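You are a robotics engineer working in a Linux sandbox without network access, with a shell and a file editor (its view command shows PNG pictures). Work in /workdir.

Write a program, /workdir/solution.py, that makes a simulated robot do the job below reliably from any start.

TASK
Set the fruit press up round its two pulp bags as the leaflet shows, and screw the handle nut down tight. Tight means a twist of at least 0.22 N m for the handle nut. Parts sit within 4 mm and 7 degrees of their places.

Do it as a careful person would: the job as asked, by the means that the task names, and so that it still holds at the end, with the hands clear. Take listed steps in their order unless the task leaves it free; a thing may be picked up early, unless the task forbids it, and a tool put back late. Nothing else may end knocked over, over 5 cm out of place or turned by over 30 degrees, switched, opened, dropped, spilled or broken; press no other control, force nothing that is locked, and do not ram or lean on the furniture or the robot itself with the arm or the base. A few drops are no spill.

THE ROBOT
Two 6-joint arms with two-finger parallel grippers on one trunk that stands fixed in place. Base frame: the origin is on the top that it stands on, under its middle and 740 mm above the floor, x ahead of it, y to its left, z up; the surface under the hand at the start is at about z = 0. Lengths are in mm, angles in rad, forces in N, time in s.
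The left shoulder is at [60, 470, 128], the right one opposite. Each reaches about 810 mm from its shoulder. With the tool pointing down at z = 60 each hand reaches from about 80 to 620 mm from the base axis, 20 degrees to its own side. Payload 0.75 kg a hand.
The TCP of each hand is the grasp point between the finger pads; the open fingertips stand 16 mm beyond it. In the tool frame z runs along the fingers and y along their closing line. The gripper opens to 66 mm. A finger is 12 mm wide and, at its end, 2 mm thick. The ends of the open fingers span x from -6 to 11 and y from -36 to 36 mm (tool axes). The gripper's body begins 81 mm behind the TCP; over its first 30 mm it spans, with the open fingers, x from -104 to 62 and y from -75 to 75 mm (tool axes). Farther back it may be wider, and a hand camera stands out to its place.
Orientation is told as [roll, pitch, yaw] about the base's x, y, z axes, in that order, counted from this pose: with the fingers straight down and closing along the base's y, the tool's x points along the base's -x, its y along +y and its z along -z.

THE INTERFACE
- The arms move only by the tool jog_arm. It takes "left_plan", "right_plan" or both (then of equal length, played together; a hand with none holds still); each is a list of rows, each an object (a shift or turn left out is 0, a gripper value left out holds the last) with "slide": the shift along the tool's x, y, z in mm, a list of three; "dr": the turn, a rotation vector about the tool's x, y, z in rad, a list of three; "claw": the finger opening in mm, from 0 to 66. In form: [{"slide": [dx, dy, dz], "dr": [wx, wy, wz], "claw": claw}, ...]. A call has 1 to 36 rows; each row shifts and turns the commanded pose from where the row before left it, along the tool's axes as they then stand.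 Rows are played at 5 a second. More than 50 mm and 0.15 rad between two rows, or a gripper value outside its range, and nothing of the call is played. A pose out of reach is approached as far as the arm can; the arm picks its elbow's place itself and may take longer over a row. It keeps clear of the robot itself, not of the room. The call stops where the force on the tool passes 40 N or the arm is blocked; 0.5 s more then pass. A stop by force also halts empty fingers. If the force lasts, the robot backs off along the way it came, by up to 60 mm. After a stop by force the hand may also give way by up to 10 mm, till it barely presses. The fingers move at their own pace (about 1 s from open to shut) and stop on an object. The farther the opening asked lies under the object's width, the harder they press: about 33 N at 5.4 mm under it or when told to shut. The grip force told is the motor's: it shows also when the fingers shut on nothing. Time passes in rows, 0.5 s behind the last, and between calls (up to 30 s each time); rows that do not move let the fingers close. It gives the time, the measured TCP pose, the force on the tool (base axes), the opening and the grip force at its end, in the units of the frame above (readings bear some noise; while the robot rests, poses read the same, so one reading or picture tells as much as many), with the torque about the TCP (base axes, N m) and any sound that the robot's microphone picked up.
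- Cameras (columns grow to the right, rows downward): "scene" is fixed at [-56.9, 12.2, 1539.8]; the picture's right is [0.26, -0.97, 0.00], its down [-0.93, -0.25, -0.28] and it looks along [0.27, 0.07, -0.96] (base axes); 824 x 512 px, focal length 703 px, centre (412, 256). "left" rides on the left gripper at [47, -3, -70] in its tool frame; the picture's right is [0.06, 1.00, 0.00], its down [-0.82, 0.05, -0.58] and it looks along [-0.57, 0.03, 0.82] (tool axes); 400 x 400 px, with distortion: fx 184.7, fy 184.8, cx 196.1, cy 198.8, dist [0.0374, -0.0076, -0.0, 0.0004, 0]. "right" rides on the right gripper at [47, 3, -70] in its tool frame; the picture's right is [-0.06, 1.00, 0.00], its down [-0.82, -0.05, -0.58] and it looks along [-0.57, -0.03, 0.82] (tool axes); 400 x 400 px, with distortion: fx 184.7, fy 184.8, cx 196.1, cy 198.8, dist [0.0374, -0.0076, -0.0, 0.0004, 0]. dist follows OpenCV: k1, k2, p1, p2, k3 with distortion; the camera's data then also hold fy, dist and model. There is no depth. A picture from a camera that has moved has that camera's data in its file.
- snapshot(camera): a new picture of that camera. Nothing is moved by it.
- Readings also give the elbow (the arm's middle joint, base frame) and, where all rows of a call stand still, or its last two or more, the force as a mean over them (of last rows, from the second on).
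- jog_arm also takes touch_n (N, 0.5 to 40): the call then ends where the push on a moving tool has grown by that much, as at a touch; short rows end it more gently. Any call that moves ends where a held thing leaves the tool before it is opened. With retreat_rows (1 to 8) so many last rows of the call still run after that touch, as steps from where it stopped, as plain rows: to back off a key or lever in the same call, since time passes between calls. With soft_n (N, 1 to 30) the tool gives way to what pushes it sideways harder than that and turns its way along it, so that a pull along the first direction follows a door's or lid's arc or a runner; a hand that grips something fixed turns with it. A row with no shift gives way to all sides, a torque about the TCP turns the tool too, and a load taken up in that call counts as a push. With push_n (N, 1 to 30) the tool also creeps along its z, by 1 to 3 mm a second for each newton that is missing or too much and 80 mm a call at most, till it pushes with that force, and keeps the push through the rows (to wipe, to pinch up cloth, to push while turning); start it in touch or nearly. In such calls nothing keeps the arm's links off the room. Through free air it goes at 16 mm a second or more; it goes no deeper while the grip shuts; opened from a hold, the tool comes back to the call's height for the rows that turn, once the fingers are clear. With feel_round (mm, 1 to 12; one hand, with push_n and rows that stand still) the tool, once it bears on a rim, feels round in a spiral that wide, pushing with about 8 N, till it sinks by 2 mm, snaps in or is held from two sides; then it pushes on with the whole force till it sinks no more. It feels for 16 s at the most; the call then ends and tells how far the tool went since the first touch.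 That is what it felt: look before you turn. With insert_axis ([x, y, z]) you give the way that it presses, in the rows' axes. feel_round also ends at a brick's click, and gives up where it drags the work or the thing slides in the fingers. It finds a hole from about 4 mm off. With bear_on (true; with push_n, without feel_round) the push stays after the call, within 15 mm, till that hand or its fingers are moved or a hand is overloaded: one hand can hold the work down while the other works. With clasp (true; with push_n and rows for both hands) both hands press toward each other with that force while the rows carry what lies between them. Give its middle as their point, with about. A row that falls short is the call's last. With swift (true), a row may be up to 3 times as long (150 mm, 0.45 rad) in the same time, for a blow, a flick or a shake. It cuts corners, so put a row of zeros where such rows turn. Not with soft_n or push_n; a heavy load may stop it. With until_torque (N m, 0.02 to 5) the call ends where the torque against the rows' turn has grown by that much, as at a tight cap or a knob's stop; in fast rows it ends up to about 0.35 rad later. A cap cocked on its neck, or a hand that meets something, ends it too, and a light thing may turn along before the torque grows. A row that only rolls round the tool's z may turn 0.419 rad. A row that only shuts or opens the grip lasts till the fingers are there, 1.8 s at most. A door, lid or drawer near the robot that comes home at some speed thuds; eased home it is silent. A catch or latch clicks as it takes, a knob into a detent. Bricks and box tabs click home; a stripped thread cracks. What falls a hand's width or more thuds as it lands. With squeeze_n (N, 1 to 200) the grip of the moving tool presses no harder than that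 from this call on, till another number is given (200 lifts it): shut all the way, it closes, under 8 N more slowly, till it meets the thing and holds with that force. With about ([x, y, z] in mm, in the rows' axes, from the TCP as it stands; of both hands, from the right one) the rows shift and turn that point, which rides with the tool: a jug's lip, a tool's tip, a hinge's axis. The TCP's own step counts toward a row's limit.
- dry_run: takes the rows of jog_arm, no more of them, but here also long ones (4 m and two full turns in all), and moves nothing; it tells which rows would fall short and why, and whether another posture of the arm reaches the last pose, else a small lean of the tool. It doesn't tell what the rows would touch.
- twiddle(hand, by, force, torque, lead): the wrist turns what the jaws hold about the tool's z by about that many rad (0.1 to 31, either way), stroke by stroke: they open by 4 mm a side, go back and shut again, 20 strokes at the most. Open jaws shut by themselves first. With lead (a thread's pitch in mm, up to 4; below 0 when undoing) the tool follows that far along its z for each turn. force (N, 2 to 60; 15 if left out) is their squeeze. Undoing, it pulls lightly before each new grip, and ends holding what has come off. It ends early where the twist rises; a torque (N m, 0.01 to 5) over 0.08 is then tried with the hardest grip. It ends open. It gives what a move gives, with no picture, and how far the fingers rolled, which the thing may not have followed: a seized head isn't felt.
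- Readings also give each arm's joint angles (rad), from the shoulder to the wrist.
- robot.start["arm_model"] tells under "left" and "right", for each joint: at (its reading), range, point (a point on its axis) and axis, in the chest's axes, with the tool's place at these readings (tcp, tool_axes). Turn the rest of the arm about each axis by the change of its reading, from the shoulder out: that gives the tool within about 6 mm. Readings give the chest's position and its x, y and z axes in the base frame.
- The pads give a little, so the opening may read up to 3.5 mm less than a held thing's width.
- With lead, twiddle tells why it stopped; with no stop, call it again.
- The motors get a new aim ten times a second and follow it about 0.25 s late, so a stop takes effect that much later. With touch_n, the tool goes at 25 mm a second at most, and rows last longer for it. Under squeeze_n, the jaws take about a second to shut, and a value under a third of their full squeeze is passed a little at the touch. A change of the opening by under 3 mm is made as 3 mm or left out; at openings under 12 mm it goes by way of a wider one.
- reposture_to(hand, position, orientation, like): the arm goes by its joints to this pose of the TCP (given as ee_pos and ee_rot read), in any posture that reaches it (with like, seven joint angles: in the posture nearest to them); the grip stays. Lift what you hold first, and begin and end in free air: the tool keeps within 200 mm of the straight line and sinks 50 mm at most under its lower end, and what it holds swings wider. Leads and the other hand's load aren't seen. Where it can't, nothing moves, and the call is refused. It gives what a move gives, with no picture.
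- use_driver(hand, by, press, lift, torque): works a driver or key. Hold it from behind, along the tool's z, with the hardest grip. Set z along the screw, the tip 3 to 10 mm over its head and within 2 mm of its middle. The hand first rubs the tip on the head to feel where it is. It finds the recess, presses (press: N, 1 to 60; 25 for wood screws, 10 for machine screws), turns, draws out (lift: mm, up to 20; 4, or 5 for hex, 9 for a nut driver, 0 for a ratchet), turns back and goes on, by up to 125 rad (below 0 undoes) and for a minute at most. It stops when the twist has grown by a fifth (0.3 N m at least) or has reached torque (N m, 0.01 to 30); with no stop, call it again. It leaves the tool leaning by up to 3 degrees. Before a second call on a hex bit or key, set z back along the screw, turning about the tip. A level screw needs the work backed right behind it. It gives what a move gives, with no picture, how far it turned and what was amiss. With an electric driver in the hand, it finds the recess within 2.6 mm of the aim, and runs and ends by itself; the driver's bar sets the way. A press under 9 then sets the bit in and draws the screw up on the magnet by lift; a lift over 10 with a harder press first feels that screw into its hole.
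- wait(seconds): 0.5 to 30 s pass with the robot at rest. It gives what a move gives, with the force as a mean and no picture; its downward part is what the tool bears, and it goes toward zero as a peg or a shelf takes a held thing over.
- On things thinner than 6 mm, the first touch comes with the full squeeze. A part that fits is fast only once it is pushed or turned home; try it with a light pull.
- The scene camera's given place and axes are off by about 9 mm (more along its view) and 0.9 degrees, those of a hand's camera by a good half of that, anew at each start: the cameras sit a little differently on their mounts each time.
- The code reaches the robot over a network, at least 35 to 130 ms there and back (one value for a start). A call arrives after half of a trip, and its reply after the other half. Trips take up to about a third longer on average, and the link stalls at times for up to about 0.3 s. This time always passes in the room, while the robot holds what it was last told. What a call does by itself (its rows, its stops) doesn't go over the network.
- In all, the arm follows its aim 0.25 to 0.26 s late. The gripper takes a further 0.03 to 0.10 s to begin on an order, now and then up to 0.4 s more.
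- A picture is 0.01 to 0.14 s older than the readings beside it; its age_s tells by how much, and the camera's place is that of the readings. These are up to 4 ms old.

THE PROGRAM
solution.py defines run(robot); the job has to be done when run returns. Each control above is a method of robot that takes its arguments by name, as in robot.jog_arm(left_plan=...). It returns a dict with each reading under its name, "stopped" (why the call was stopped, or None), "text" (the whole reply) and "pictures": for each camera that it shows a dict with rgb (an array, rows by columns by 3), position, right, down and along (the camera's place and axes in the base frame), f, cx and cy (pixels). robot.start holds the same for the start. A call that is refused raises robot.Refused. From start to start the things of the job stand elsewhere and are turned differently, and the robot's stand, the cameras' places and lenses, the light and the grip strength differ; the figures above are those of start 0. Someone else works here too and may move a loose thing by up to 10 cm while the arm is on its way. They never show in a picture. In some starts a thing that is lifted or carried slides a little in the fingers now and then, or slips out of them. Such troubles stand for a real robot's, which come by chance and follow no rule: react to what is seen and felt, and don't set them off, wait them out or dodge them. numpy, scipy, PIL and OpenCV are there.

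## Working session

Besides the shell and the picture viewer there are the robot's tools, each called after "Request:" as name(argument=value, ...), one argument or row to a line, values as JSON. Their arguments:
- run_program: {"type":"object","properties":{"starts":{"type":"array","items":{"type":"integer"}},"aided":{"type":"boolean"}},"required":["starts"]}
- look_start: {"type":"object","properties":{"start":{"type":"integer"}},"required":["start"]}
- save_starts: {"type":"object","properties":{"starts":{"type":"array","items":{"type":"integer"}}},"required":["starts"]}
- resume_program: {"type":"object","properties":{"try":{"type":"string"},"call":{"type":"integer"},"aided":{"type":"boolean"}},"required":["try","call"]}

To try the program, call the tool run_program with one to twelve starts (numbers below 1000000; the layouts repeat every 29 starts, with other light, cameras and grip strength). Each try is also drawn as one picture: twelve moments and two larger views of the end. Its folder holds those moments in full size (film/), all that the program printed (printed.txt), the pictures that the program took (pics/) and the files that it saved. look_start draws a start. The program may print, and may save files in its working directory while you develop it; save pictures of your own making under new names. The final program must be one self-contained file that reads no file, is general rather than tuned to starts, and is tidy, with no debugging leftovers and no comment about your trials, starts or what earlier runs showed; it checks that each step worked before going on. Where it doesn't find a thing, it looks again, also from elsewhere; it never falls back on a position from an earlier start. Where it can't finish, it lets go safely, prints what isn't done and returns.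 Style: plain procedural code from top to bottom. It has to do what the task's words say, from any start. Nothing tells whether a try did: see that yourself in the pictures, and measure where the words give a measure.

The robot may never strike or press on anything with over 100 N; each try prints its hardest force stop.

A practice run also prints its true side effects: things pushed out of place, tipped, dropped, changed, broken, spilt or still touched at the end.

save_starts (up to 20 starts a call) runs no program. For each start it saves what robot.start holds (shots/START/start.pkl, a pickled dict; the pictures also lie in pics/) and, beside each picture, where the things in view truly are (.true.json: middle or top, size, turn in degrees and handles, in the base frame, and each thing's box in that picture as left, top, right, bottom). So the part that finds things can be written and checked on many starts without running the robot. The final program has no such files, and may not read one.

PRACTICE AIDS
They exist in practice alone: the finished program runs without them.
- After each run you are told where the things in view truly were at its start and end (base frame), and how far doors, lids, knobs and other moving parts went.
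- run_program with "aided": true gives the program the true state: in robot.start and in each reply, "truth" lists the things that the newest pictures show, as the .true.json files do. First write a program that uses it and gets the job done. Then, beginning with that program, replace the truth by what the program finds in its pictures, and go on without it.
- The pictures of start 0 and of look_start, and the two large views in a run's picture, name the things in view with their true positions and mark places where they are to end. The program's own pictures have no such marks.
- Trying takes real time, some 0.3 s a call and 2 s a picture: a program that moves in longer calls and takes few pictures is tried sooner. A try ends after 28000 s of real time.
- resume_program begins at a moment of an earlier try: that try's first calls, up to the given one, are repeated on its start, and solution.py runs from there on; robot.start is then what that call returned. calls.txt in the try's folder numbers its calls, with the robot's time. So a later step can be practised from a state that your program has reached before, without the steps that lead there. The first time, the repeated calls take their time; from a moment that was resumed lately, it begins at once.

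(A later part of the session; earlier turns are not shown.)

```bash
cd /workdir && head -c 29000 src/80_plan.py
```

```text
# ---------------------------------------------------------------- ways to hold the things

PAD_CENTRE = np.array([4, 0, 9.0])
GAPE = 11.0
ROUND = range(0, 360, 30)

# Grips for a thing that stands: the pads' x and y, the lowest z of the fingertips, the tool's
# azimuths, the width between the pads and a price for being second best.
GRIPS = {
    "floor": [(0, 34, 7.5, [-90], 17, 0), (0, -34, 7.5, [90], 17, 0),
              (78, 0, 10, [90, -90], 5, 3), (-78, 0, 10, [90, -90], 5, 3)],
    "bag": [(0.2 - y * y / 400, y, 73, [90, -90], 41 - y * y / 200, abs(y) / 20)
            for y in (-19, 0, 19)],
    "stave": [(-1.9, 0, 96, [90, -90], 9.2, 0), (-2.5, 0, 92, [0, 180], 42, 0.5),
              (-2.1, -12, 96, [90], 9, 3), (-2.1, 12, 96, [-90], 9, 3)],
    "hoop": [(0, y, 2, [90, -90], 11, 0) for y in (-85, 85)],
    "board": [(-5.5, y, 19, ROUND, 9.8, 0) for y in (-26, 26)],
    "block": [(x, 0, 15, [0, 180], 24, 0) for x in (-22, 0, 22)]
             + [(-28, 0, 22, [0], 24, 4), (28, 0, 22, [180], 24, 4)],
    "plate": [(0, y, 5, [90, -90], 40, abs(y) / 60) for y in (-28, -15, 0, 15, 28)],
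    "washer": [(0, 0, 2, ROUND, 41, 0)],
    "nut": [(0, 0, z, [-25, 0, 25, 155, 180, 205], 35, price) for z, price in ((14, 0), (21, 3))]}

# Where a thing can be pinched from any side: the x, y and z of the middle between the pads, the
# closing axis, turns about the thing's z that give more such places, the width and a price.
PINCHES = {
    "floor": [([0], [38], [13], X, (0, 180), 17, 0), ([77.5], [0], [18], X, range(0, 360, 45), 5, 2),
              ([0], [50.3], [5], Y, (0, 180), 59.4, 3), ([73], [0], [12], Z, ROUND, 24, 5)],
    "bag": [([0], [0], (24, 46, 68), X, [0], 41, 0), ([-0.7], (-19, 19), (24, 68), X, [0], 39, 1)],
    "stave": [([-1.5], [0], range(15, 100, 15), Y, [0], 42, 0), ([-1.9], [0], [103], X, [0], 9, 1),
              ([-0.5], (-12, 0, 12), (12, 45, 80), X, [0], 12, 1)],
    "hoop": [([0], [85], [9], X, (0, 180), 11, 0), ([71.8], [0], [9], X, ROUND, 2, 4)],
    "board": [([-1.3], (-18, 18), [8], X, [0], 55, 1), ([-18], (-42, -24, 24, 42), [8], Z, [0], 15.6, 1),
              ([12], (-20, 0, 20), [8], Z, [0], 15.6, 1)],
    "block": [((-30, -12, 12, 30), [0], [17], Y, [0], 24, 0), ((-33, -12, 12, 33), [0], [17], Z, [0], 34, 1)],
    "plate": [([0], (-38, -15, 15, 38), [11], X, [0], 40, 0), ([0], (-38, -20, 20, 38), [11], Z, [0], 22, 1)],
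    "washer": [([0], [0], [5.5], X, ROUND, 41, 0), ([14], [0], [5.5], Z, ROUND, 11, 1)],
    "nut": [([0], [0], (6, 17, 28), Y, (-25, 0, 25), 35, 0), ([0], (-10, 10), [17], Z, [0], 34, 1),
            ((-28, 28), [0], [16], Y, [0], 10, 4), ((-28, 28), [0], [16], Z, [0], 10, 4)]}
CLOSING = {X: turn(Z, np.pi / 2), Y: np.eye(4), Z: turn(X, np.pi / 2)}


def grip_set(poses, holds, widths, openings, prices):
    """Grips: the tool's poses in the thing's frame before and after the fingers shut, and so on."""
    return Record(poses=poses, holds=holds, widths=widths, openings=openings, prices=prices)


def subset(grips, keep):
    return Record(**{name: values[keep] for name, values in vars(grips).items()})


def hand_fits(shape, grips):
    """Which grips keep the open hand off the thing."""
    gaps = cKDTree(shape.skin).query(apply(grips.poses, hand_centres(grips.openings)),
                                     distance_upper_bound=25)[0] - HAND[:, 3]
    return gaps.min(1) > 1


def tilt_price(tools):
    return (np.arccos(np.clip(-tools[:, Z, Z], -1, 1)) / (50 * DEG)) ** 2


def usual_grips(kind, shape):
    poses, facts = [], []
    for x, y, lowest, azimuths, width, price in GRIPS[kind]:
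        for azimuth, tilt, roll in corners(azimuths, range(0, 81, 10), (0, 180)) * DEG:
            tool = leaning(azimuth, tilt, roll)
            pad, tips = apply(tool, PAD_CENTRE)[0], apply(tool, corners((-1, 9), [0], [16]))
            poses.append(shift(x - pad[X], y - pad[Y], lowest - tips[:, Z].min()) @ tool)
            facts.append((width, price))
    poses, (widths, prices) = np.array(poses), np.transpose(facts)
    grips = grip_set(poses, poses, widths, widths + GAPE, prices + tilt_price(poses))
    return subset(grips, hand_fits(shape, grips))


def all_pinches(w, kind):
    """Tool poses in the thing's frame, widths and prices: the usual grips, and all round each pinch."""
    usual = w.grips[kind]
    poses, facts = list(usual.poses), list(zip(usual.widths, usual.prices - tilt_price(usual.poses)))
    for xs, ys, zs, axis, turns, width, price in PINCHES[kind]:
        for middle in corners(xs, ys, zs):
            about, side, roll = corners(turns, np.arange(0, 360, 12), (0, 180)).T * DEG
            poses += list(turn(Z, about) @ shift(*middle) @ CLOSING[axis] @ turn(Y, side)
                          @ turn(Z, roll) @ shift(*-PAD_CENTRE))
            facts += [(width, price)] * len(about)
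    return np.array(poses), *np.transpose(facts)


def awkward_grips(w, thing, slants):
    """Grips for a thing however it lies; the fingers meet it at these slants and turn it as they shut."""
    holds, widths, prices = all_pinches(w, thing.kind)
    pinch, slant = np.indices((len(holds), len(slants))).reshape(2, -1)
    degrees = Rotation.from_matrix(slants[:, :3, :3]).magnitude()[slant] / DEG
    openings = np.minimum(widths[pinch] + GAPE + degrees / 2, WIDE_OPEN)
    tools = thing.pose @ holds[pinch] @ slants[slant]
    tips = apply(tools, corners((-1, 9), [0], [16]))[..., Z].min(1) - abs(tools[:, Z, Y]) * openings / 2
    rise = np.clip(apply(thing.pose, thing.shape.skin)[:, Z].min() + 1.5 - tips, 0, None)
    holds = holds[pinch] @ shift(x=rise * tools[:, Z, X], z=rise * tools[:, Z, Z])
    grips = grip_set(inv(thing.pose) @ shift(z=rise) @ tools, holds, widths[pinch], openings,
                     prices[pinch] + tilt_price(tools) + rise / 5 + degrees / 8)
    grips = subset(grips, (rise < 7) & (tools[:, Z, Z] < 0.1))
    grips = subset(grips, hand_fits(thing.shape, grips))
    if thing.kind in REVERSIBLE and not standing(thing.pose):
        grips = subset(grips, np.arange(2 * len(grips.poses)) // 2)
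        grips.holds[1::2] = flips(thing.shape)[1] @ grips.holds[1::2]
    return grips


def grip_slants(kind):
    """Turns of the tool away from a grip, about its pads; a bag also rocks on its round back."""
    pivots = [(Z, 0, angle) for angle in range(8, 49, 8)] + [(X, 0, angle) for angle in (12, 24)]
    if kind == "bag":
        pivots += [(X, y, angle) for y in (-31, 31) for angle in (35, 42, 49)]
    return np.array([shift(*PAD_CENTRE + (0, y, 0)) @ turn(axis, sense * angle * DEG)
                     @ shift(*(0, aside - y, 0) - PAD_CENTRE)
                     for axis, y, angle in pivots for sense in (1, -1) for aside in (-7, 0, 7)])


# ---------------------------------------------------------------- planning

STANDOFF, LIFT = 70.0, 38.0
OVER_TABLE = np.array([45, 12])

# In the leaflet's order. For each kind: its offset from the spindle and height over the tray, the
# turns about the spindle that give its places, and the stations on the way there, each as the
# distance outward from the place and the height above it.
STEPS = {kind: Record(offset=offset, turns=turns, stations=stations)
         for kind, offset, turns, stations in (
    ("floor", (0, 0, 1.2), [0], [(0, 216), (0, 11)]),
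    ("bag", (31.5, 0, 7), [0, 180], [(30, 39), (0, 20)]),
    ("stave", (66.5, 0, 7.2), range(0, 360, 45), [(28, 33), (0, 21)]),
    ("hoop", (0, 0, 101.6), [0], [(0, 118), (0, 30)]),
    ("board", (29.5, 0, 99.3), [0, 180], [(22, 46), (0, 32)]),
    ("block", (0, 26, 115), [0, 180], [(18, 42), (0, 28)]),
    ("plate", (0, 0, 149.1), [0], [(0, 70), (0, 59)]),
    ("washer", (0, 0, 171), [0], [(0, 48), (0, 37)]),
    ("nut", (0, 0, 194.6), [0], [(0, 26), (0, 14)]))}


def next_kind(w):
    """The first kind in the leaflet's order that is not all in place."""
    for kind in STEPS:
        if sum(thing.placed for thing in of_kind(w, kind)) < KINDS[kind].count:
            return kind
    return None


def loose_things(w):
    return [thing for thing in w.things if thing.kind in STEPS and not thing.placed]


def free_places(w, kind):
    """The places still open to this kind; each is a list of poses that look alike."""
    step, alike = STEPS[kind], np.arange(0, 360, max(KINDS[kind].period, 60)) * DEG
    if kind == "nut":
        alike = np.arange(0, 360, 30) * DEG
    places = [w.tray @ turn(Z, angle * DEG) @ shift(*step.offset) @ turn(Z, alike)
              for angle in step.turns]
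    taken = [thing.pose[:3, 3] for thing in of_kind(w, kind) if thing.placed]
    return [place for place in places if all(norm(place[0, :3, 3] - spot) > 15 for spot in taken)]


def sits_in(thing, seat, leeway=1.0):
    """Whether the thing is within the allowed 4 mm and 7 degrees of a seat, times the leeway."""
    offset = inv(seat) @ thing.pose
    if thing.kind in ("washer", "nut"):
        offset = offset @ turn(Z, -heading(offset))
    error = pose_step(offset)
    return norm(error[:3]) < 4 * leeway and norm(error[3:]) < 7 * DEG * leeway


def stations_to(w, kind, seat):
    """Where a thing pauses on its way to a seat in the press."""
    outward = unit((seat - w.tray)[:2, 3])
    return np.array([shift(*(out * outward), up) @ seat for out, up in STEPS[kind].stations])


def on_spindle(w, thing):
    """Whether the spindle passes through the thing."""
    spindle = apply(inv(thing.pose) @ w.tray, corners([0], [0], range(8, 205, 4)))
    inside = ((spindle > thing.shape.low) & (spindle < thing.shape.high)).all(1)
    return not any(STEPS[thing.kind].offset[:2]) and inside.any()


def way_out(w, thing):
    """The shift that takes a thing clear of all round it with the least scraping."""
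    if standing(thing.pose):
        return shift(z=LIFT)
    skin = some_points(thing.shape, thing.pose, 300)
    if on_spindle(w, thing):
        return shift(z=w.tray[Z, 3] + 222 - skin[:, Z].min())
    ways = unit(np.vstack([(0, 0, 1), circle(1, 0.15, 8), circle(1, 1.2, 8)]))
    ways = np.vstack([length * ways for length in (LIFT, 70, 110)])
    gaps = make_room(w, [thing]).query(skin + np.linspace(0, ways, 13)[1:, :, None],
                                       distance_upper_bound=12)[0]
    lengths = norm(ways, axis=1)
    prices = ((gaps < 2.5).mean((0, 2)) * lengths * 4 + 0.5 * np.clip(12 - gaps[-1].min(1), 0, None)
              + lengths / 25 + norm(ways[:, :2], axis=1) / 20)
    return shift(*ways[prices.argmin()])


def strain(joints):
    """A price for postures near the ends of the joints' ranges; infinite beyond them."""
    slack = np.minimum(joints - JOINT_LOW, JOINT_HIGH - joints)
    return np.nan_to_num((3 * np.clip(1 - slack / 0.3, 0, 1) ** 2).sum(-1), nan=np.inf)


def rate(room, arm, tools, openings, kind):
    """A price for each row of tool poses that a hand with such a thing is to pass through."""
    joints = reach(arm, tools)
    prices = (strain(joints) + burden(arm, joints, kind)).max(1)
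    prices[~(abs(np.diff(joints, axis=1)).max((1, 2)) < 1.2)] = np.inf
    gaps = np.full(len(tools), FAR)
    for k in range(tools.shape[1]):
        alive = np.flatnonzero(np.isfinite(prices))
        for first in range(0, len(alive), 500):
            rows = alive[first:first + 500]
            gaps[rows] = np.minimum(gaps[rows], clearance(
                room, arm, joints[rows, k], openings[rows], far=14))
        prices[gaps < 0.5] = np.inf
    marks = np.array([(0, 0, 0), (40, 0, -100.0)])
    for failure in arm.failures:
        apart = norm(apply(tools, marks) - apply(failure, marks), axis=(2, 3)).min(1)
        prices += 5 * np.exp(-(apart / 50) ** 2)
    return prices + 6 * np.clip(1 - gaps / 14, 0, 1) ** 3


def pick_tools(pose, grips, lift=shift(z=LIFT)):
    """For each grip, the tool's way: looking, nearing, gripping and lifting."""
    tools = pose @ grips
    return np.stack([tools @ shift(z=-STANDOFF), tools @ shift(z=-25), tools, lift @ tools], -3)


def put_tools(stations, seat, holds):
    """For each grip, the tool's way: through the stations, to the seat and back from it."""
    poses = [stations[0], (stations[0] + stations[-1]) / 2, stations[-1], seat]
    return np.stack([pose @ holds for pose in poses]
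                    + [seat @ holds @ shift(z=-back) for back in (20, 55)], -3)


def pick_prices(w, thing, grips):
    """The price of picking the thing up, for each arm and grip."""
    room, tools = make_room(w, [thing]), pick_tools(thing.pose, grips.poses, way_out(w, thing))
    return grips.prices + [rate(room, arm, tools, grips.openings, thing.kind) for arm in w.arms]


def put_prices(w, room, kind, place, grips):
    """The price of putting a thing in this place, for each of its seats, each arm and each grip."""
    return np.array([[rate(room, arm, put_tools(stations_to(w, kind, seat), seat, grips.holds),
                           np.minimum(grips.widths + GAPE, WIDE_OPEN), kind)
                      for arm in w.arms] for seat in place])


def cheapest(prices, count=1):
    """The indices of the lowest finite prices."""
    order = np.argsort(prices, axis=None)[:count]
    return [np.unravel_index(k, prices.shape) for k in order if np.isfinite(prices.flat[k])]


def make_move(w, thing, grips, arm, grip, seat, stations, goal):
    """A move of a thing by an arm. Its goal is the "press", the "table" or the other "hand"."""
    return Record(thing=thing, arm=w.arms[arm], grip=grips.poses[grip], hold=grips.holds[grip],
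                  width=grips.widths[grip], opening=grips.openings[grip], lift=way_out(w, thing),
                  seat=seat, stations=stations, goal=goal, usual=grips is w.grips[thing.kind])


def move_to_press(w, thing, grips, place, prices):
    """The move with the lowest of these prices, which go by seat, arm and grip; or None."""
    for seat, arm, grip in cheapest(prices):
        return make_move(w, thing, grips, arm, grip, place[seat],
                         stations_to(w, thing.kind, place[seat]), "press")
    return None


def free_spots(shape, stance, room):
    """Poses in which a thing could rest on the open table, and a price for each."""
    spots = corners(np.arange(130, 650, 25), np.arange(-400, 401, 25), [15])
    reach_out = norm(apply(stance, shape.skin)[:, :2], axis=1).max()
    gaps = np.min([room.query(spots + (0, 0, up), distance_upper_bound=250)[0]
                   for up in (0, 50, 100)], 0) - reach_out
    spots, gaps = spots[gaps > 18], gaps[gaps > 18]
    poses = shift(*spots.T[:2])[:, None] @ turn(Z, np.arange(0, 360, 20) * DEG) @ stance
    return poses.reshape(-1, 4, 4), np.repeat(3 * np.clip(1 - gaps / 80, 0, 1) ** 2, poses.shape[1])


def move_to_table(w, thing, grips, firsts, seconds=None, stance=np.eye(4)):
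    """A move to a spot on the table, in this stance, or None.

    firsts are the prices of taking the thing now, by arm and grip. If it is to be taken up again,
    seconds are the prices of going on with each of the usual grips.
    """
    room = make_room(w, [thing])
    spots, crowding = free_spots(thing.shape, stance, room)
    lowest = (apply(stance @ grips.holds, hand_centres(grips.openings))[..., Z] - HAND[:, 3]).min(1)
    legs = [(grips, np.where(lowest > -2, firsts + tilt_price(stance @ grips.holds), np.inf))]
    if seconds is not None:
        legs.append((w.grips[thing.kind], seconds))
    hope, tables = crowding + norm((spots - thing.pose)[:, :3, 3], axis=1) / 400, []
    for held, prices in legs:
        options = cheapest(prices, 16)
        totals = np.reshape([prices[arm, grip] + sum(
            strain(reach(w.arms[arm], spots @ held.holds[grip] @ shift(z=-back))) for back in (0, STANDOFF))
            for arm, grip in options], (len(options), len(spots)))
        tables.append((held, prices, options, totals))
        hope = hope + totals.min(0, initial=np.inf)
    best, move = np.inf, None
    for (spot,) in cheapest(hope + np.random.default_rng(0).uniform(0, 1, len(hope)), 120):
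        price, choices = crowding[spot], []
        for held, prices, options, totals in tables:
            arm, grip = options[totals[:, spot].argmin()]
            price += prices[arm, grip] + rate(room, w.arms[arm], pick_tools(
                spots[spot], held.holds[[grip]]), held.openings[[grip]], thing.kind)[0]
            choices.append((arm, grip))
        if price < best:
            best, move = price, (*choices[0], spots[spot], shift(z=OVER_TABLE) @ spots[spot])
    return move and make_move(w, thing, grips, *move, "table")


def meeting_poses(thing, room):
    """Poses of all kinds in the open air between the arms, and a price for each."""
    random = np.random.default_rng(0)
    middles = random.uniform((150, -180, 130), (520, 180, 380), (20000, 3))
    middles = middles[room.query(middles)[0] > thing.shape.radius + 40]
    poses = shift(*middles.T)
    poses[:, :3, :3] = Rotation.from_quat(random.normal(size=(len(poses), 4))).as_matrix()
    return poses @ shift(*-thing.shape.middle), middles[:, Z] / 100


def move_to_hand(w, thing, grips, firsts, seconds):
    """A move that hands the thing to the other hand, which takes it with a usual grip; or None."""
    room, usual, backs = make_room(w, [thing]), w.grips[thing.kind], shift(z=[0, -25, -STANDOFF])
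    meetings, heights = meeting_poses(thing, room)
    pairs = np.full(firsts.shape + usual.prices.shape, np.inf)
    for arm, grip in cheapest(firsts, 60):
        hand = apply(grips.holds[grip] @ backs[:2], hand_centres(grips.widths[grip] + GAPE))
        giver, free = cKDTree(ball_skin(hand, HAND[:, 3])), np.isfinite(seconds[1 - arm])
        gaps = (giver.query(apply(usual.poses[free], hand_centres(usual.openings[free])),
                            distance_upper_bound=45)[0] - HAND[:, 3]).min(1, initial=20)
        pairs[arm, grip, free] = (firsts[arm, grip] + seconds[1 - arm, free]
                                  + np.where(gaps > 4, 60 / (gaps + 2).clip(1), np.inf))
    best, move = np.inf, None
    for arm, grip, take in cheapest(pairs + np.random.default_rng(0).uniform(0, 1.5, pairs.shape), 30):
        giver, taker = w.arms[arm], w.arms[1 - arm]
        gives, takes = grips.holds[grip] @ backs, usual.poses[take] @ backs
        hope = heights + strain(reach(giver, meetings @ gives[0])) + strain(reach(taker, meetings @ takes[0]))
        for (k,) in cheapest(hope, 6):
            price = pairs[arm, grip, take] + heights[k] + rate(
                room, giver, (meetings[k] @ gives)[None], grips.openings[[grip]], thing.kind)[0] + rate(
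                room, taker, (meetings[k] @ takes)[None], usual.openings[[take]], thing.kind)[0]
            if price < best:
                best, move = price, make_move(w, thing, grips, arm, grip, meetings[k], None, "hand")
                move.onward = make_move(w, thing, usual, 1 - arm, take, None, None, None)
    return move


def onward_prices(w, thing):
    """The price of going on with each arm and usual grip, once the thing has been set right."""
    usual = w.grips[thing.kind]
    if thing.kind != next_kind(w):
        return np.array([usual.prices, usual.prices])
    room = make_room(w, [thing])
    return usual.prices + np.min([put_prices(w, room, thing.kind, place, usual).min(0)
                                  for place in free_places(w, thing.kind)], 0)


def plan_with(w, thing, grips, firsts, to_press):
    """A move with one of these grips: into the press, else upright onto the table, else to the other hand."""
    best = np.argsort(firsts.min(0))[:400]
    best = best[np.isfinite(firsts.min(0)[best])]
    if not len(best):
        return None
    grips, firsts = subset(grips, best), firsts[:, best]
    if to_press and thing.kind == next_kind(w):
        room, places = make_room(w, [thing]), free_places(w, thing.kind)
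        prices = np.array([firsts + put_prices(w, room, thing.kind, place, grips) for place in places])
        for place, *_ in cheapest(prices):
            return move_to_press(w, thing, grips, places[place], prices[place])
    seconds = onward_prices(w, thing)
    return (move_to_table(w, thing, grips, firsts, seconds)
            or move_to_hand(w, thing, grips, firsts, seconds))


def plan_awkward(w, thing):
    """A move for a thing that has fallen, or that no usual grip can take; or None."""
    for slants in (np.eye(4)[None], grip_slants(thing.kind)):
        grips = awkward_grips(w, thing, slants)
        move = len(grips.poses) and plan_with(w, thing, grips, pick_prices(w, thing, grips), True)
        if move:
            return move
    return None


def plan_held(w, arm, to_press):
    """A move for the thing that the arm holds; if there is no better one, it is laid down as it lay."""
    thing, hold, width = arm.load, inv(arm.grip)[None], np.array([arm.held_width + 2])
    grips = grip_set(hold, hold, width, np.minimum(width + GAPE, WIDE_OPEN), np.zeros(1))
    firsts = np.array([[0 if item is arm else np.inf] for item in w.arms])
    stance = arm.stance @ shift(*-thing.shape.middle)
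    stance = shift(z=-apply(stance, thing.shape.skin)[:, Z].min()) @ stance
    return (plan_with(w, thing, grips, firsts, to_press)
            or move_to_table(w, thing, grips, firsts, None, stance))


def plan_standing(w, things):
    """A move for one of these standing things of a kind: into the press, or to a new grip; or None."""
    kind = things[0].kind
    places, usual = free_places(w, kind), w.grips[kind]
    picks = [pick_prices(w, thing, usual) for thing in things]
    room = make_room(w, [thing for thing in things if kind != "stave"])
    puts = [put_prices(w, room, kind, place, usual) for place in places]
    direct = np.array([[(pick + put).min() for put in puts] for pick in picks])
    indirect = np.array([[pick.min() + (put + usual.prices).min() + 5 + 10 * thing.regrips for put in puts]
                         for thing, pick in zip(things, picks)])
    pairs = list(zip(*linear_sum_assignment(np.minimum(np.minimum(direct, indirect), 100))))
    moves = [(direct[i, j], move_to_press(w, things[i], usual, places[j], picks[i] + puts[j]))
             for i, j in pairs if direct[i, j] <= indirect[i, j] and np.isfinite(direct[i, j])]
    if moves:
        return min(moves, key=lambda item: item[0] - item[1].width / 10)[1]
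    for i, j in sorted(pairs, key=lambda pair: indirect[pair]):
        move = move_to_table(w, things[i], usual, picks[i], puts[j].min(0) + usual.prices)
        if move:
            return move
    return None


def with_things(w, things):
    return Record(**{**vars(w), "things": things})


def plan_fetch(w):
    """A move that fetches a later part which the growing press would put out of reach, or None."""
    for thing in loose_things(w):
        if next_kind(w) not in ("bag", "stave") or thing.kind in ("bag", "stave") or thing.regrips > 1:
            continue
        earlier, usual = list(STEPS)[:list(STEPS).index(thing.kind)], w.grips[thing.kind]
        coming = [make_thing(w, part, place[0]) for part in earlier for place in free_places(w, part)]
        staying = [item for item in w.things if item.placed or item.kind not in earlier]
        later = pick_prices(with_things(w, staying + coming), thing, usual).min()
        if later < 13:
            continue
        now, crowded, move = pick_prices(w, thing, usual), with_things(w, w.things + coming), None
        if now.min() < later - 4:
            move = move_to_table(crowded, thing, usual, now, onward_prices(w, thing))
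        elif np.isinf(later):
            move = plan_awkward(w, thing)
        if move:
            return move
    return None


def plan_move(w):
    """The next move: for what is in a hand, else for what has fallen, else for the leaflet's next part."""
    for arm in w.arms:
        if arm.load:
            return plan_held(w, arm, True)
    due = [thing for thing in loose_things(w) if thing.kind == next_kind(w)]
    fallen = [thing for thing in loose_things(w) if not standing(thing.pose)]
    ready = [thing for thing in due if standing(thing.pose)]
    for thing in sorted(fallen, key=lambda thing: -middle_of(thing)[Z]):
        move = plan_awkward(w, thing)
        if move:
            return move
    move = plan_fetch(w) or ready and plan_standing(w, ready)
    for thing in sorted(ready, key=lambda thing: thing.regrips):
        move = move or plan_awkward(w, thing)
    return move or None


# ---------------------------------------------------------------- choosing where to look from

def holder_postures(move):
    """The postures that the working arm passes through as it picks the thing up and puts it down."""
    tools = [] if move.thing.held else [pick_tools(move.thing.pose, move.grip, move.lift)]
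    if move.goal == "hand":
        return solve_joints(move.arm, np.vstack(tools + [[move.seat @ move.hold]]))
    return solve_joints(move.arm, np.vstack(tools + [put_tools(move.stations, move.seat, move.hold)]))


def cameras_on(arm, target, distances, tilts):
    """Postures from which the arm's camera has the target in its picture, above the fingers."""
    azimuth, tilt, roll, distance = np.array([(a * DEG, t * DEG, r * DEG, d) for a in range(0, 360, 20)
                                              for t in tilts for r in (0, 90, 180, 270)
                                              for d in distances]).T
    joints = reach(arm, shift(*target) @ leaning(azimuth, tilt, roll)
                   @ shift(*(np.outer((0.26, 0, -0.97), distance) - arm.mount[:3, 3:])))
    return joints[strain(joints) < 2.5]


def visible_share(w, arms, points, scene):
    """How many of the points the first arm's camera would see, with the arms standing so."""
    view = Record(arm=arms[0], lens=arms[0].lens,
                  pose=tool_pose(arms[0], arms[0].joints) @ arms[0].mount)
    view.near = robot_depth(Record(arms=arms), view, (400, 400))
    points = apply(inv(view.pose), points)
    return (in_sight(view, points)[1] & ~hidden(view, points, scene)).mean()


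def posed(arm, joints, opening):
    return Record(**{**vars(arm), "joints": joints, "opening": opening})


def plan_view(w, arm, other, room, scene, points, taken, lowest=0):
    """A posture from which the arm's camera sees the points well, and not from the places taken."""
    target = points.mean(0)
    joints = np.vstack([arm.joints, cameras_on(arm, target, (170, 220, 280, 350), (25, 42, 58, 72))])
    tools = tool_pose(arm, joints)
    rays = target - (tools @ arm.mount)[:, :3, 3]
    cosines = unit(rays) @ unit(target - np.reshape(taken, (-1, 3))).T
    sameness = np.where(cosines < 0.97, np.abs(cosines) ** (2 * len(taken)), np.inf).sum(1)
    gaps = clearance(room, arm, joints, WIDE_OPEN, far=45)
    open_air = (gaps > 20) & (tools[:, Z, 3] > lowest) & (tools[:, X, 3] > 70)
    prices = (strain(joints) + norm(rays, axis=1) / 90 + 2.5 * sameness
              + np.where(open_air, (45 - gaps) / 20, np.inf)
              + np.sqrt(norm((joints - arm.joints) * JOINT_LEVERS, axis=1) / 700))
    best, choice = np.inf, None
    for (k,) in cheapest(prices, 60):
        if prices[k] < best:
            share = visible_share(w, [posed(arm, joints[k], WIDE_OPEN), other], points, scene)
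            if prices[k] + 7 * (1 - share) < best and share > 0.1:
                best, choice = prices[k] + 7 * (1 - share), joints[k]
    return choice


def plan_watch(w, move):
    """A posture from which the free hand's camera sees the thing arrive, from another side."""
    skin = some_points(move.thing.shape, np.eye(4))
    postures = holder_postures(move)
    holder = posed(move.arm, postures[-4], move.width)
    room = make_room(w, extra=[arm_skin(holder, postures, move.opening), *apply(move.stations, skin)])
    return plan_view(w, other_arm(w, move.arm), holder, room,
                     [thing for thing in w.things if thing is not move.thing],
                     apply(move.stations[[0, -1, -1]], skin).reshape(-1, 3),
                     [(tool_pose(holder, holder.joints) @ holder.mount)[:3, 3]])
```

```bash
cd /workdir && tail -c +29001 src/80_plan.py; cat src/85_survey.py
```

```text
# ---------------------------------------------------------------- getting to know the table

# Tool poses of the left arm for the survey: x, y, z, azimuth, tilt, roll; the right one mirrors them.
SURVEY = [(250, 250, 340, -45, 40, 150), (470, 220, 340, -60, 45, 130), (620, 300, 340, -40, 55, 180),
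          (600, 410, 340, 0, 50, 160), (430, 410, 340, 20, 25, 110), (240, 130, 340, -90, 45, 90),
          (300, 410, 340, -30, 0, 0), (330, 200, 330, -70, 55, 0), (330, 400, 340, -100, 40, -60),
          (250, 330, 340, -20, 20, -100), (400, 330, 340, 0, 45, -140)]


def make_world(robot):
    w = Record(robot=robot, things=[], arms=[], fixtures=fixtures(), tray=None, move=None,
               attempt=None, last_spot=None, surveys=0,
               shapes={kind: entry.make() for kind, entry in KINDS.items()})
    w.grips = {kind: usual_grips(kind, w.shapes[kind]) for kind in GRIPS}
    for name, sense in (("left", -1), ("right", 1)):
        picture, stand = robot.start["pictures"][name], shift(60, -470.0 * sense, 128)
        arm = Record(name=name, sense=sense, stand=stand, offsets=np.zeros(6), errors=np.zeros(18),
                     lead=np.zeros(6), load=None, failures=[], white=np.array([128, 120, 108.0]))
        arm.lens = Record(fx=picture["f"], fy=picture["fy"], cx=picture["cx"], cy=picture["cy"],
                          k1=picture["dist"][0], k2=picture["dist"][1])
        arm.told = Record(sense=sense, stand=stand, offsets=np.zeros(6),
                          mount=inv(tool_reading(robot.start, arm)) @ camera_pose(picture))
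        arm.mount = mount_from_fingers(arm, picture["rgb"], robot.start[name + "_grip_width"])
        w.arms.append(arm)
    take_readings(w, robot.start)
    return w


def swing(w, arm, goal):
    """Moves the joints straight to the goal; for use high above the table."""
    drive(w, arm, np.linspace(arm.joints, goal, 30)[1:], 44)
    return True


def rise_from_start(w):
    for arm in w.arms:
        outward = unit((arm.tool - arm.stand)[:3, 3] * (1, 1, 0))
        lean = step_pose(np.r_[0, 0, 0, np.cross(outward, (0, 0, 25 * DEG)) @ arm.tool[:3, :3]])
        glide(w, arm, shift(z=max(0, 335 - arm.tool[Z, 3])) @ arm.tool @ lean, 25)
    swing(w, w.arms[1], PARKED)


def survey(w, move):
    """Pictures of the whole table from both hands, each time from somewhat other sides."""
    swerve, w.surveys = (0, 20, -20, 10, -10)[w.surveys % 5], w.surveys + 1
    views = []
    for arm in w.arms:
        move(w, other_arm(w, arm), PARKED)
        room, side = room_round(w, arm), -arm.sense
        for x, y, z, azimuth, tilt, roll in SURVEY:
            tool = shift(x, side * y, z) @ leaning(*np.array([
                side * (azimuth + swerve), tilt, side * roll]) * DEG)
            goal = np.clip(solve_joints(arm, tool), JOINT_LOW + 0.06, JOINT_HIGH - 0.06)
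            if (move is swing or clearance(room, arm, goal, arm.opening) > 20) and move(w, arm, goal):
                views.append(look(w, arm))
    return views


def look_round(w, points, lowest, scene):
    """Pictures of these points from several sides, by the hands that can come near them."""
    views, target = [], points.mean(0)
    arms = sorted(w.arms, key=lambda arm: -norm(arm.stand[:3, 3] - target))
    for arm, wanted in zip(arms, (3, 7)):
        other = other_arm(w, arm)
        for attempt in range(wanted - len(views)):
            vantage = plan_view(w, arm, posed(other, PARKED, WIDE_OPEN), make_room(w), scene, points,
                                [view.pose[:3, 3] for view in views], lowest)
            if vantage is not None and go(w, other, PARKED, WIDE_OPEN) and go(w, arm, vantage, WIDE_OPEN):
                views.append(look(w, arm))
    return views


def top_layer(w):
    """The parts in the press that nothing rests on yet."""
    for kind in list(STEPS)[::-1]:
        layer = [thing for thing in of_kind(w, kind) if thing.placed]
        if layer:
            return [] if kind == "nut" else layer
    return []


def recheck(w, views, thing):
    """Fits a loose thing afresh if the views show its place, and forgets it if it is not there."""
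    seen = filling(views, thing, w.things)[1]
    if seen > 0.8 and standing(thing.pose):
        forget(w, thing)
        found = best_fit(w, views, thing.kind, [thing.pose])
        if found.merit > LEAST_MERIT:
            thing.sure = thing.sure and found.merit > 0.6 * thing.merit
            thing.pose, thing.merit = found.pose, found.merit
            w.things.append(thing)
    elif seen > 0.8:
        thing.sure = False


def recheck_placed(w, views, thing):
    """Casts doubt on a part in the press if the views show that it has been knocked out of place."""
    share, seen = filling(views, thing, w.things)
    trial = make_thing(w, thing.kind, thing.pose, spread(3, 3, 1.5, 2, 2, 6))
    adjust(views, [trial], [trial if item is thing else item for item in w.things], (7, 4, 2), None, False)
    if seen > 0.8 and (share < 0.55 or (trial.support > 0.3 and not sits_in(trial, thing.pose, 1.3))):
        thing.placed = thing.sure = False


def look_closely(w, thing):
    """Looks at a doubtful thing from several sides and finds it afresh; tells whether it is there."""
    scene = [item for item in w.things if item is not thing]
    views = look_round(w, some_points(thing.shape, thing.pose), 60, scene)
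    forget(w, thing)
    found = seek(w, views, thing.kind, [middle_of(thing)], thing.shape.radius + 50, [thing.pose])
    if not found or found.merit < LEAST_MERIT:
        return False
    found.regrips = thing.regrips
    w.things.append(found)
    if found.kind == next_kind(w):
        found.placed = any(sits_in(found, seat, 0.8) for place in free_places(w, found.kind) for seat in place)
    return True


def search(w, views, spots, reach_out):
    """Seeks the missing parts in these views, and looks closely at all that is doubtful."""
    ruled_out = []
    for _ in range(3):
        for kind in (kind for kind in missing(w) if kind in STEPS):
            hints = [fit.pose for fit in standing_fits(w, views, colour_volume(w, views, [kind]), kind)]
            while kind in missing(w):
                found = seek(w, views, kind, spots, reach_out, hints, ruled_out)
                if not found:
                    break
                found.sure = False
                w.things.append(found)
        mistaken = [middle_of(thing) for thing in loose_things(w)
                    if not thing.sure and not look_closely(w, thing)]
        if not mistaken:
            return
        ruled_out += mistaken


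def find_again(w, spot):
    """Looks round the spot of a mishap, and then over the whole table if a thing is still missing."""
    if spot is not None:
        views = look_round(w, points_round(spot), 165, w.things)
        for thing in loose_things(w):
            if norm((middle_of(thing) - spot)[:2]) < 260:
                recheck(w, views, thing)
        search(w, views, [spot], 220)
        if norm(w.tray[:2, 3] - spot[:2]) < 200:
            for thing in top_layer(w):
                recheck_placed(w, views, thing)
            if not all(thing.sure for thing in w.things):
                search(w, views, [spot], 220)
    if missing(w):
        views = survey(w, go)
        for thing in loose_things(w):
            recheck(w, views, thing)
        discover(w, views, [kind for kind in missing(w) if kind not in STEPS])
        search(w, views, corners((110, 350, 590), range(-500, 501, 250), [0]), 170)
```

```bash
cd /workdir && cat src/90_handle.py src/95_nut.py src/99_run.py
```

```text
# ---------------------------------------------------------------- picking and placing

SQUEEZE = {"bag": 15}
IN_HAND_DOUBT = spread(2.5, 1, 2.5, 1.5, 3, 1.5)
FIXED_DOUBT = spread(0.15, 0.15, 0.15, 0.05, 0.05, 0.1)
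SEATED_DOUBT = spread(0.4, 0.4, 0.3, 0.3, 0.3, 0.4)


def make_way(w, move):
    """Parks the free arm if it stands where the working one has to go."""
    other = other_arm(w, move.arm)
    swept = cKDTree(arm_skin(move.arm, holder_postures(move), move.opening))
    if clearance(swept, other, other.joints, other.opening) < 19:
        travel(w, other, PARKED)


def locate(w, arm, thing):
    """Finds the thing afresh in a picture from the hand that is about to take it."""
    view, others = look(w, arm), [item for item in w.things if item is not thing]
    middle = shift(*middle_of(thing))
    nudges = [shift(x, y) @ turn(Z, yaw * DEG) for x, y, yaw in corners((-7, 0, 7), (-7, 0, 7), (-10, 10))]
    trials = []
    for poses in (look_alikes(thing.kind, thing.pose), middle @ nudges @ inv(middle) @ thing.pose):
        for pose in poses:
            trial = make_thing(w, thing.kind, pose, resting_doubt(pose, 4, 5, 2 if thing.held else 0.7))
            for spans in ((8, 5), (3, 2)):
                adjust([view], [trial], others + [trial], spans, free_views=False)
            trial.merit = trial.support * filling([view], trial, others)[0] - 0.1 * bool(trials)
            trials.append(trial)
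        if max(trial.merit for trial in trials) > 0.55:
            break
    best = max(trials, key=lambda trial: trial.merit)
    points = some_points(thing.shape, np.eye(4))
    if best.merit < 0.15 or misfit(best.pose, thing.pose, points) > 12:
        thing.sure = False
        raise RuntimeError(f"a {thing.kind} is no longer as it was")
    thing.pose, thing.merit = best.pose, best.merit


def let_go(w, arm, opening):
    if arm.load:
        arm.load.held, arm.load = False, None
    set_fingers(w, arm, opening)
    glide(w, arm, arm.tool @ shift(z=-55), 9)


def take_hold(w, move):
    """Looks at the thing from close by, goes in and shuts the fingers on it."""
    arm, thing = move.arm, move.thing
    locate(w, arm, thing)
    tool, thing.sure = thing.pose @ move.grip, False
    glide(w, arm, tool @ shift(z=-min(32, 12 + move.width)), 14)
    glide(w, arm, tool, 7)
    arrived = settle(w, arm, tool, 1.2) < 6
    if arrived:
        set_fingers(w, arm, 0, squeeze_n=SQUEEZE.get(thing.kind, 200))
    if not arrived or not move.width - 7 < arm.opening < move.width + 3:
        let_go(w, arm, move.opening)
        raise RuntimeError(f"the grip on a {thing.kind} missed")


def note_load(move, stance):
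    """Notes that the thing now rides with the hand, and how it may be laid down."""
    arm, thing = move.arm, move.thing
    arm.load, arm.grip, arm.held_width, arm.stance = thing, inv(move.hold), arm.opening, stance
    thing.held = thing.sure = True


def pick(w, move):
    arm = move.arm
    take_hold(w, move)
    note_load(move, shift(*-arm.tool[:3, 3]) @ arm.tool @ inv(move.hold))
    lifted = move.lift @ arm.tool
    glide(w, arm, lifted, 8)
    settle(w, arm, lifted, 4)


def press_parts(w):
    """The base and all that is in the press, as fixed marks for the cameras."""
    marks = [thing for thing in w.things if thing.kind == "base" or thing.placed]
    for thing in marks:
        thing.doubt = FIXED_DOUBT if thing.kind == "base" else SEATED_DOUBT
    return marks + [make_thing(w, "spindle", marks[0].pose, FIXED_DOUBT)]


def fit_to_press(w, views, thing, span, carrier=None):
    """Fits the thing in views that are themselves fitted to the press."""
    marks = press_parts(w)
    poses = [mark.pose for mark in marks]
    for spans in ((span, 0.6 * span), (2.5, 2)):
        adjust(views, [thing] + marks, w.things, spans, carrier)
        for mark, pose in zip(marks, poses):
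            mark.pose = pose


def seek_load(w, arm, views):
    """Finds a load that has sagged or turned in the fingers."""
    thing, pads = arm.load, arm.tool @ shift(*PAD_CENTRE)
    trials = []
    for x, z, degrees in [*corners([0], [0], (0, -8, 8, -17, 17, -27, 27)),
                          *corners((-6, 6), (-6, 6), (0, -12, 12)), (0, 15, 0)]:
        pose = pads @ shift(x, 0, z) @ turn(Y, degrees * DEG) @ inv(pads) @ arm.tool @ arm.grip
        trial = make_thing(w, thing.kind, pose, thing.doubt)
        scene = [trial if item is thing else item for item in w.things]
        adjust(views, [trial], scene, (9, 5, 2.5), free_views=False)
        trial.merit = trial.support * filling(views, trial, scene)[0] - norm((x, z, degrees)) / 300
        trials.append(trial)
    thing.pose = max(trials, key=lambda trial: trial.merit).pose


def measure_load(w, arm, watcher, span, doubtful=False):
    """Measures how the load sits in the fingers, against the press."""
    thing = arm.load
    thing.doubt = twists(inv(arm.grip) @ shift(*PAD_CENTRE)) @ IN_HAND_DOUBT
    if not doubtful:
        views = [look(w, camera) for camera in (arm, watcher) if camera]
        fit_to_press(w, views, thing, span, views[0])
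    if doubtful or thing.support < 0.3:
        views = [look(w, camera) for camera in (arm, watcher) if camera]
        seek_load(w, arm, views)
        fit_to_press(w, views, thing, 5, views[0])
    arm.grip = inv(arm.tool) @ thing.pose


def foot_points(arm):
    shape = arm.load.shape
    return apply(arm.grip, corners(*np.c_[shape.low, shape.high][:2] * 0.8, [0]))


def bring_over(w, move, station, watcher):
    """Holds the load at the station, as the cameras see it."""
    arm = move.arm
    for attempt in range(3):
        settle(w, arm, station @ inv(arm.grip), 1.5, foot_points(arm))
        measure_load(w, arm, watcher, 5)
        if misfit(arm.tool, station @ inv(arm.grip), foot_points(arm)) < 3:
            break
    settle(w, arm, station @ inv(arm.grip), 0.9, foot_points(arm))


def height_over(thing, seat):
    return thing.pose[Z, 3] - seat[Z, 3]


def jiggle(w, arm):
    """Shakes the load a little sideways and about its upright, to let it drop into its place."""
    pose, phase = arm.load.pose, np.linspace(0, 1, 34)[1:]
    swell = np.sin(np.pi * phase) ** 0.7
    poses = (shift(*(5 * swell * [np.cos(8 * np.pi * phase), np.sin(8 * np.pi * phase)])) @ pose
             @ turn(Z, 2.5 * DEG * swell * np.sin(5 * np.pi * phase)))
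    drive(w, arm, solve_joints(arm, poses @ inv(arm.grip)), 5)


def lower(w, arm, seat):
    """Lowers the load to its seat in short steps; tells whether it got there."""
    owed, jiggles = 0.0, 0
    while height_over(arm.load, seat) > 0.3:
        height = height_over(arm.load, seat)
        if owed > 3.5 and height < 3:
            break
        if owed > 6:
            if jiggles == 2:
                return False
            jiggles, step = jiggles + 1, 0
            jiggle(w, arm)
        else:
            step = min(height + 1.2, 9, 9 - owed)
            aside = np.clip(0.5 * (seat - arm.load.pose)[:2, 3], -1, 1)
            glide(w, arm, shift(*aside, -step) @ arm.tool, 3)
        owed = max(0, owed + step - height + height_over(arm.load, seat))
    return True


def put(w, move, watcher):
    arm = move.arm
    travel(w, arm, solve_joints(arm, move.stations[0] @ inv(arm.grip)))
    measure_load(w, arm, watcher, 10)
    settle(w, arm, move.stations[0] @ inv(arm.grip), 2 if move.goal == "press" else 6, foot_points(arm))
    for attempt in range(4):
        glide(w, arm, move.stations[-1] @ inv(arm.grip), 6)
        bring_over(w, move, move.stations[-1], watcher)
        if lower(w, arm, move.seat):
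            return let_go(w, arm, move.opening)
    raise RuntimeError(f"a {move.thing.kind} does not go down into its place")


def check_seat(w, move):
    """Looks whether the thing sits in its place, and marks it as placed if so."""
    thing, views, fits = move.thing, [look(w, arm) for arm in w.arms], []
    for drop in (12, 0) if thing.kind == "nut" else (0,):
        thing.pose, thing.doubt = shift(z=-drop) @ move.seat, spread(1.2, 1.2, 1, 1.2, 1.2, 1.5)
        fit_to_press(w, views, thing, 5)
        fits.append((thing.support, thing.pose))
    support, thing.pose = max(fits, key=lambda fit: fit[0])
    thing.placed = thing.sure = (support > 0.25 and filling(views, thing, w.things)[0] > 0.6
                                 and sits_in(thing, move.seat))
    if not thing.placed:
        raise RuntimeError(f"a {thing.kind} does not sit right")


def hand_over(w, move):
    """Brings the load to where the hands meet, and lets the other hand take it."""
    giver, onward = move.arm, move.onward
    travel(w, giver, solve_joints(giver, move.seat @ inv(giver.grip)))
    facing = reach(onward.arm, move.thing.pose @ onward.grip @ shift(z=-STANDOFF))
    if np.isnan(facing).any() or not go(w, onward.arm, facing, onward.opening):
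        raise RuntimeError("the hands cannot meet")
    measure_load(w, giver, onward.arm, 10, True)
    take_hold(w, onward)
    let_go(w, giver, move.opening)
    note_load(onward, np.eye(4))


def post_watcher(w, move):
    """Takes the free hand to where it sees the thing arrive; returns that arm, or None."""
    vantage, watcher = plan_watch(w, move), other_arm(w, move.arm)
    return watcher if vantage is not None and go(w, watcher, vantage, WIDE_OPEN) else None


def carry_out(w, move):
    """Makes the move. After an unusual grip it only lifts and measures the thing, to be planned anew."""
    arm, thing, w.move = move.arm, move.thing, move
    w.attempt = arm, thing.pose @ move.grip
    make_way(w, move)
    if not arm.load:
        travel(w, arm, holder_postures(move)[0], move.opening)
    if not arm.load and not move.usual:
        pick(w, move)
        return measure_load(w, arm, None, 10, True)
    watcher = None if move.goal == "hand" else post_watcher(w, move)
    if not arm.load:
        pick(w, move)
    w.attempt = arm, move.seat @ move.hold
    if move.goal == "hand":
        return hand_over(w, move)
    put(w, move, watcher)
    if move.goal == "press":
        return check_seat(w, move)
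    thing.pose, thing.regrips, thing.sure = move.seat, thing.regrips + 1, standing(move.seat)


# ---------------------------------------------------------------- screwing the nut down

HUB_WIDTH, OVER_HANDLES, PITCH, LOOSE = 35.0, 23.0, 2.0, 52.0
NOTCH = 5 * DEG
# Twists in N m, as the motors tell them: the one aimed at, and the least that is taken as tight.
TIGHT, TIGHT_ENOUGH = 0.45, 0.36


def hub_grip(tilt, roll):
    """A tool pose that holds the nut's hub above its handles, in the nut's frame."""
    tool = leaning(0, tilt, roll)
    pad, tips = apply(tool, PAD_CENTRE + (0, 0, 3))[0], apply(tool, corners((-1, 9), [0], [16]))
    return shift(-pad[X], -pad[Y], OVER_HANDLES - tips[:, Z].min()) @ tool


def hub_tools(w, wrench, azimuths, heights):
    return w.tray @ turn(Z, azimuths) @ shift(z=heights) @ wrench.grip


def plan_strokes(w, nut):
    """The arm, grip and falling azimuths that give a long, easy stroke round the spindle."""
    room, best, choice = make_room(w, [nut]), 0, None
    for arm in w.arms:
        ahead = inv(w.tray) @ arm.stand
        azimuths = np.arctan2(-ahead[Y, 3], -ahead[X, 3]) + NOTCH * np.arange(15, -16, -1)
        for tilt, roll in corners(range(10, 61, 5), (0, 180), [0])[:, :2] * DEG:
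            wrench = Record(arm=arm, grip=hub_grip(tilt, roll))
            tools = hub_tools(w, wrench, azimuths[:, None], height_over(nut, w.tray) + np.array([-15, 15]))
            easy = rate(room, arm, tools, np.full(len(tools), LOOSE), None) < 3
            span = min(np.argmin(np.r_[half, False]) for half in (easy[15:], easy[15::-1])) - 1
            if span * np.cos(tilt) > best:
                best, choice = span * np.cos(tilt), wrench
                wrench.azimuths = azimuths[15 - span:16 + span]
    if choice is None:
        raise RuntimeError("no hand can turn the nut")
    return choice


def hub_azimuth(w, wrench):
    """The azimuth that the hand has got to."""
    middle = wrench.azimuths.mean()
    return middle + wrap(heading(inv(w.tray) @ wrench.arm.tool @ inv(wrench.grip)) - middle)


def grip_hub(w, wrench, nut):
    """Looks how far down the nut is, and takes its hub at the beginning of a stroke."""
    arm = wrench.arm
    nut.placed, nut.doubt = False, spread(0.5, 0.5, 1.5, 1, 1, 10)
    fit_to_press(w, [look(w, arm)], nut, 6)
    nut.placed = True
    settle(w, arm, hub_tools(w, wrench, wrench.azimuths[0], height_over(nut, w.tray)), 1.6)
    set_fingers(w, arm, 0, squeeze_n=200)
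    if abs(arm.opening - HUB_WIDTH) > 4:
        raise RuntimeError("the grip on the nut's hub missed")


def turn_hub(w, wrench, nut, azimuths, pace, **options):
    """Turns the nut through these azimuths, bearing lightly on it; tells whether the twist rose."""
    arm, start = wrench.arm, hub_azimuth(w, wrench)
    heights = height_over(nut, w.tray) - 1.5 + PITCH * (azimuths - start) / (2 * np.pi)
    stop = drive(w, arm, solve_joints(arm, hub_tools(w, wrench, azimuths, heights)), pace, **options)
    turned = hub_azimuth(w, wrench) - start
    nut.pose = nut.pose @ turn(Z, turned) @ shift(z=PITCH * turned / (2 * np.pi))
    return bool(stop) or arm.torque[Z] > 0.2


def tighten(w, wrench):
    """Turns on in small steps until the nut is tight; returns the greatest twist."""
    arm, peak = wrench.arm, 0.0
    for _ in range(14):
        glide(w, arm, w.tray @ turn(Z, -3.5 * DEG) @ inv(w.tray) @ arm.tool, 8)
        peak = max(peak, arm.torque[Z])
        if peak > TIGHT or (peak > TIGHT_ENOUGH and arm.torque[Z] < peak - 0.1):
            break
    return peak


def swing_back(w, wrench, nut):
    """Lets go of the hub and takes the open fingers back over the handles."""
    set_fingers(w, wrench.arm, LOOSE)
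    azimuths = np.linspace(hub_azimuth(w, wrench), wrench.azimuths[0], 25)[1:]
    heights = height_over(nut, w.tray) + np.minimum(6, 1.5 * np.minimum(range(2, 26), range(23, -1, -1)))
    drive(w, wrench.arm, solve_joints(wrench.arm, hub_tools(w, wrench, azimuths, heights)), 44)


def screw_down(w):
    """Runs the nut down to the washer stroke by stroke, and tightens it."""
    nut, washer = of_kind(w, "nut")[0], of_kind(w, "washer")[0]
    wrench, w.attempt = plan_strokes(w, nut), None
    arm, snug = wrench.arm, False
    first = hub_tools(w, wrench, wrench.azimuths[0], height_over(nut, w.tray))
    travel(w, other_arm(w, arm), PARKED)
    travel(w, arm, solve_joints(arm, shift(z=28) @ first), LOOSE)
    glide(w, arm, first, 7)
    for _ in range(40):
        grip_hub(w, wrench, nut)
        gap = height_over(nut, washer.pose) - washer.shape.high[Z]
        if snug and tighten(w, wrench) > TIGHT_ENOUGH:
            let_go(w, arm, LOOSE)
            if gap > 3:
                raise RuntimeError("the nut binds before it is down")
            return
        snug = not snug and turn_hub(w, wrench, nut, wrench.azimuths[1:], 44 if gap > 2.2 else 26,
                                     until_torque=0.25 if gap > 2.2 else 0.15)
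        swing_back(w, wrench, nut)
    raise RuntimeError("the nut does not get tight")


# ---------------------------------------------------------------- the job

def holders(w):
    return [arm for arm in w.arms if arm.load]


def back_out(w, arm):
    """Lifts a load that has not found its place clear of it."""
    move, thing = w.move, arm.load
    if move.stations is not None and norm(thing.pose[:2, 3] - move.seat[:2, 3]) < 15:
        for station in move.stations[::-1]:
            if height_over(thing, station) < 0:
                glide(w, arm, station @ inv(arm.grip), 5)
    elif apply(thing.pose, thing.shape.skin)[:, Z].min() < LIFT / 2:
        glide(w, arm, shift(z=LIFT) @ arm.tool, 8)


def free_hands(w):
    """Draws the hands back from whatever they are close to, and sets down what they hold."""
    for arm in w.arms:
        if arm.load:
            back_out(w, arm)
            measure_load(w, arm, None, 10, True)
        elif clearance(room_round(w, arm), arm, arm.joints, arm.opening) < 12:
            let_go(w, arm, min(max(arm.opening + GAPE, 20), WIDE_OPEN))
    for _ in range(3):
        for arm in holders(w):
            move = plan_held(w, arm, False)
            if not move:
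                raise RuntimeError(f"there is no way to set a {arm.load.kind} down")
            carry_out(w, move)


def work_on(w, spot):
    """Carries on with the job after a mishap at this spot, to its end or to the next mishap."""
    free_hands(w)
    find_again(w, spot)
    for _ in range(80):
        if not next_kind(w):
            return screw_down(w)
        w.attempt, w.last_spot, move = None, None, plan_move(w)
        if not move:
            for thing in of_kind(w, next_kind(w)):
                thing.sure = thing.placed or thing.held
            raise RuntimeError(f"a {next_kind(w)} is not to be found or not to be reached")
        carry_out(w, move)
    raise RuntimeError("the work does not get on")


def assemble(w):
    """Does the job, trying again after mishaps as long as that gets it further; tells if it is done."""
    placed, fruitless, spot = 0, 0, None
    while fruitless < 10:
        try:
            work_on(w, spot)
            return True
        except (RuntimeError, w.robot.Refused) as mishap:
            print(f"Mishap: {mishap}.")
        spot, now = w.last_spot, sum(thing.placed for thing in w.things)
        placed, fruitless = max(placed, now), 1 if now > placed else fruitless + 1
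        for arm in w.arms:
            arm.failures = arm.failures[-6:] if fruitless > 1 else []
        if w.attempt:
            w.attempt[0].failures.append(w.attempt[1])
        w.attempt = None
    return False


def withdraw(w):
    """Leaves the hands empty and clear of the press."""
    try:
        free_hands(w)
        for arm in w.arms:
            go(w, arm, PARKED)
    except (RuntimeError, w.robot.Refused) as mishap:
        print(f"The hands could not withdraw: {mishap}.")


def run(robot):
    w = make_world(robot)
    rise_from_start(w)
    while not w.things and w.surveys < 3:
        map_table(w, survey(w, swing))
    if w.things and assemble(w):
        print("The press is set up and its nut is tight.")
    else:
        left = [kind for kind in STEPS
                if sum(thing.placed for thing in of_kind(w, kind)) < KINDS[kind].count]
        print(f"Not done: {''.join(f'placing the {kind}, ' for kind in left)}tightening the nut.")
    withdraw(w)
```

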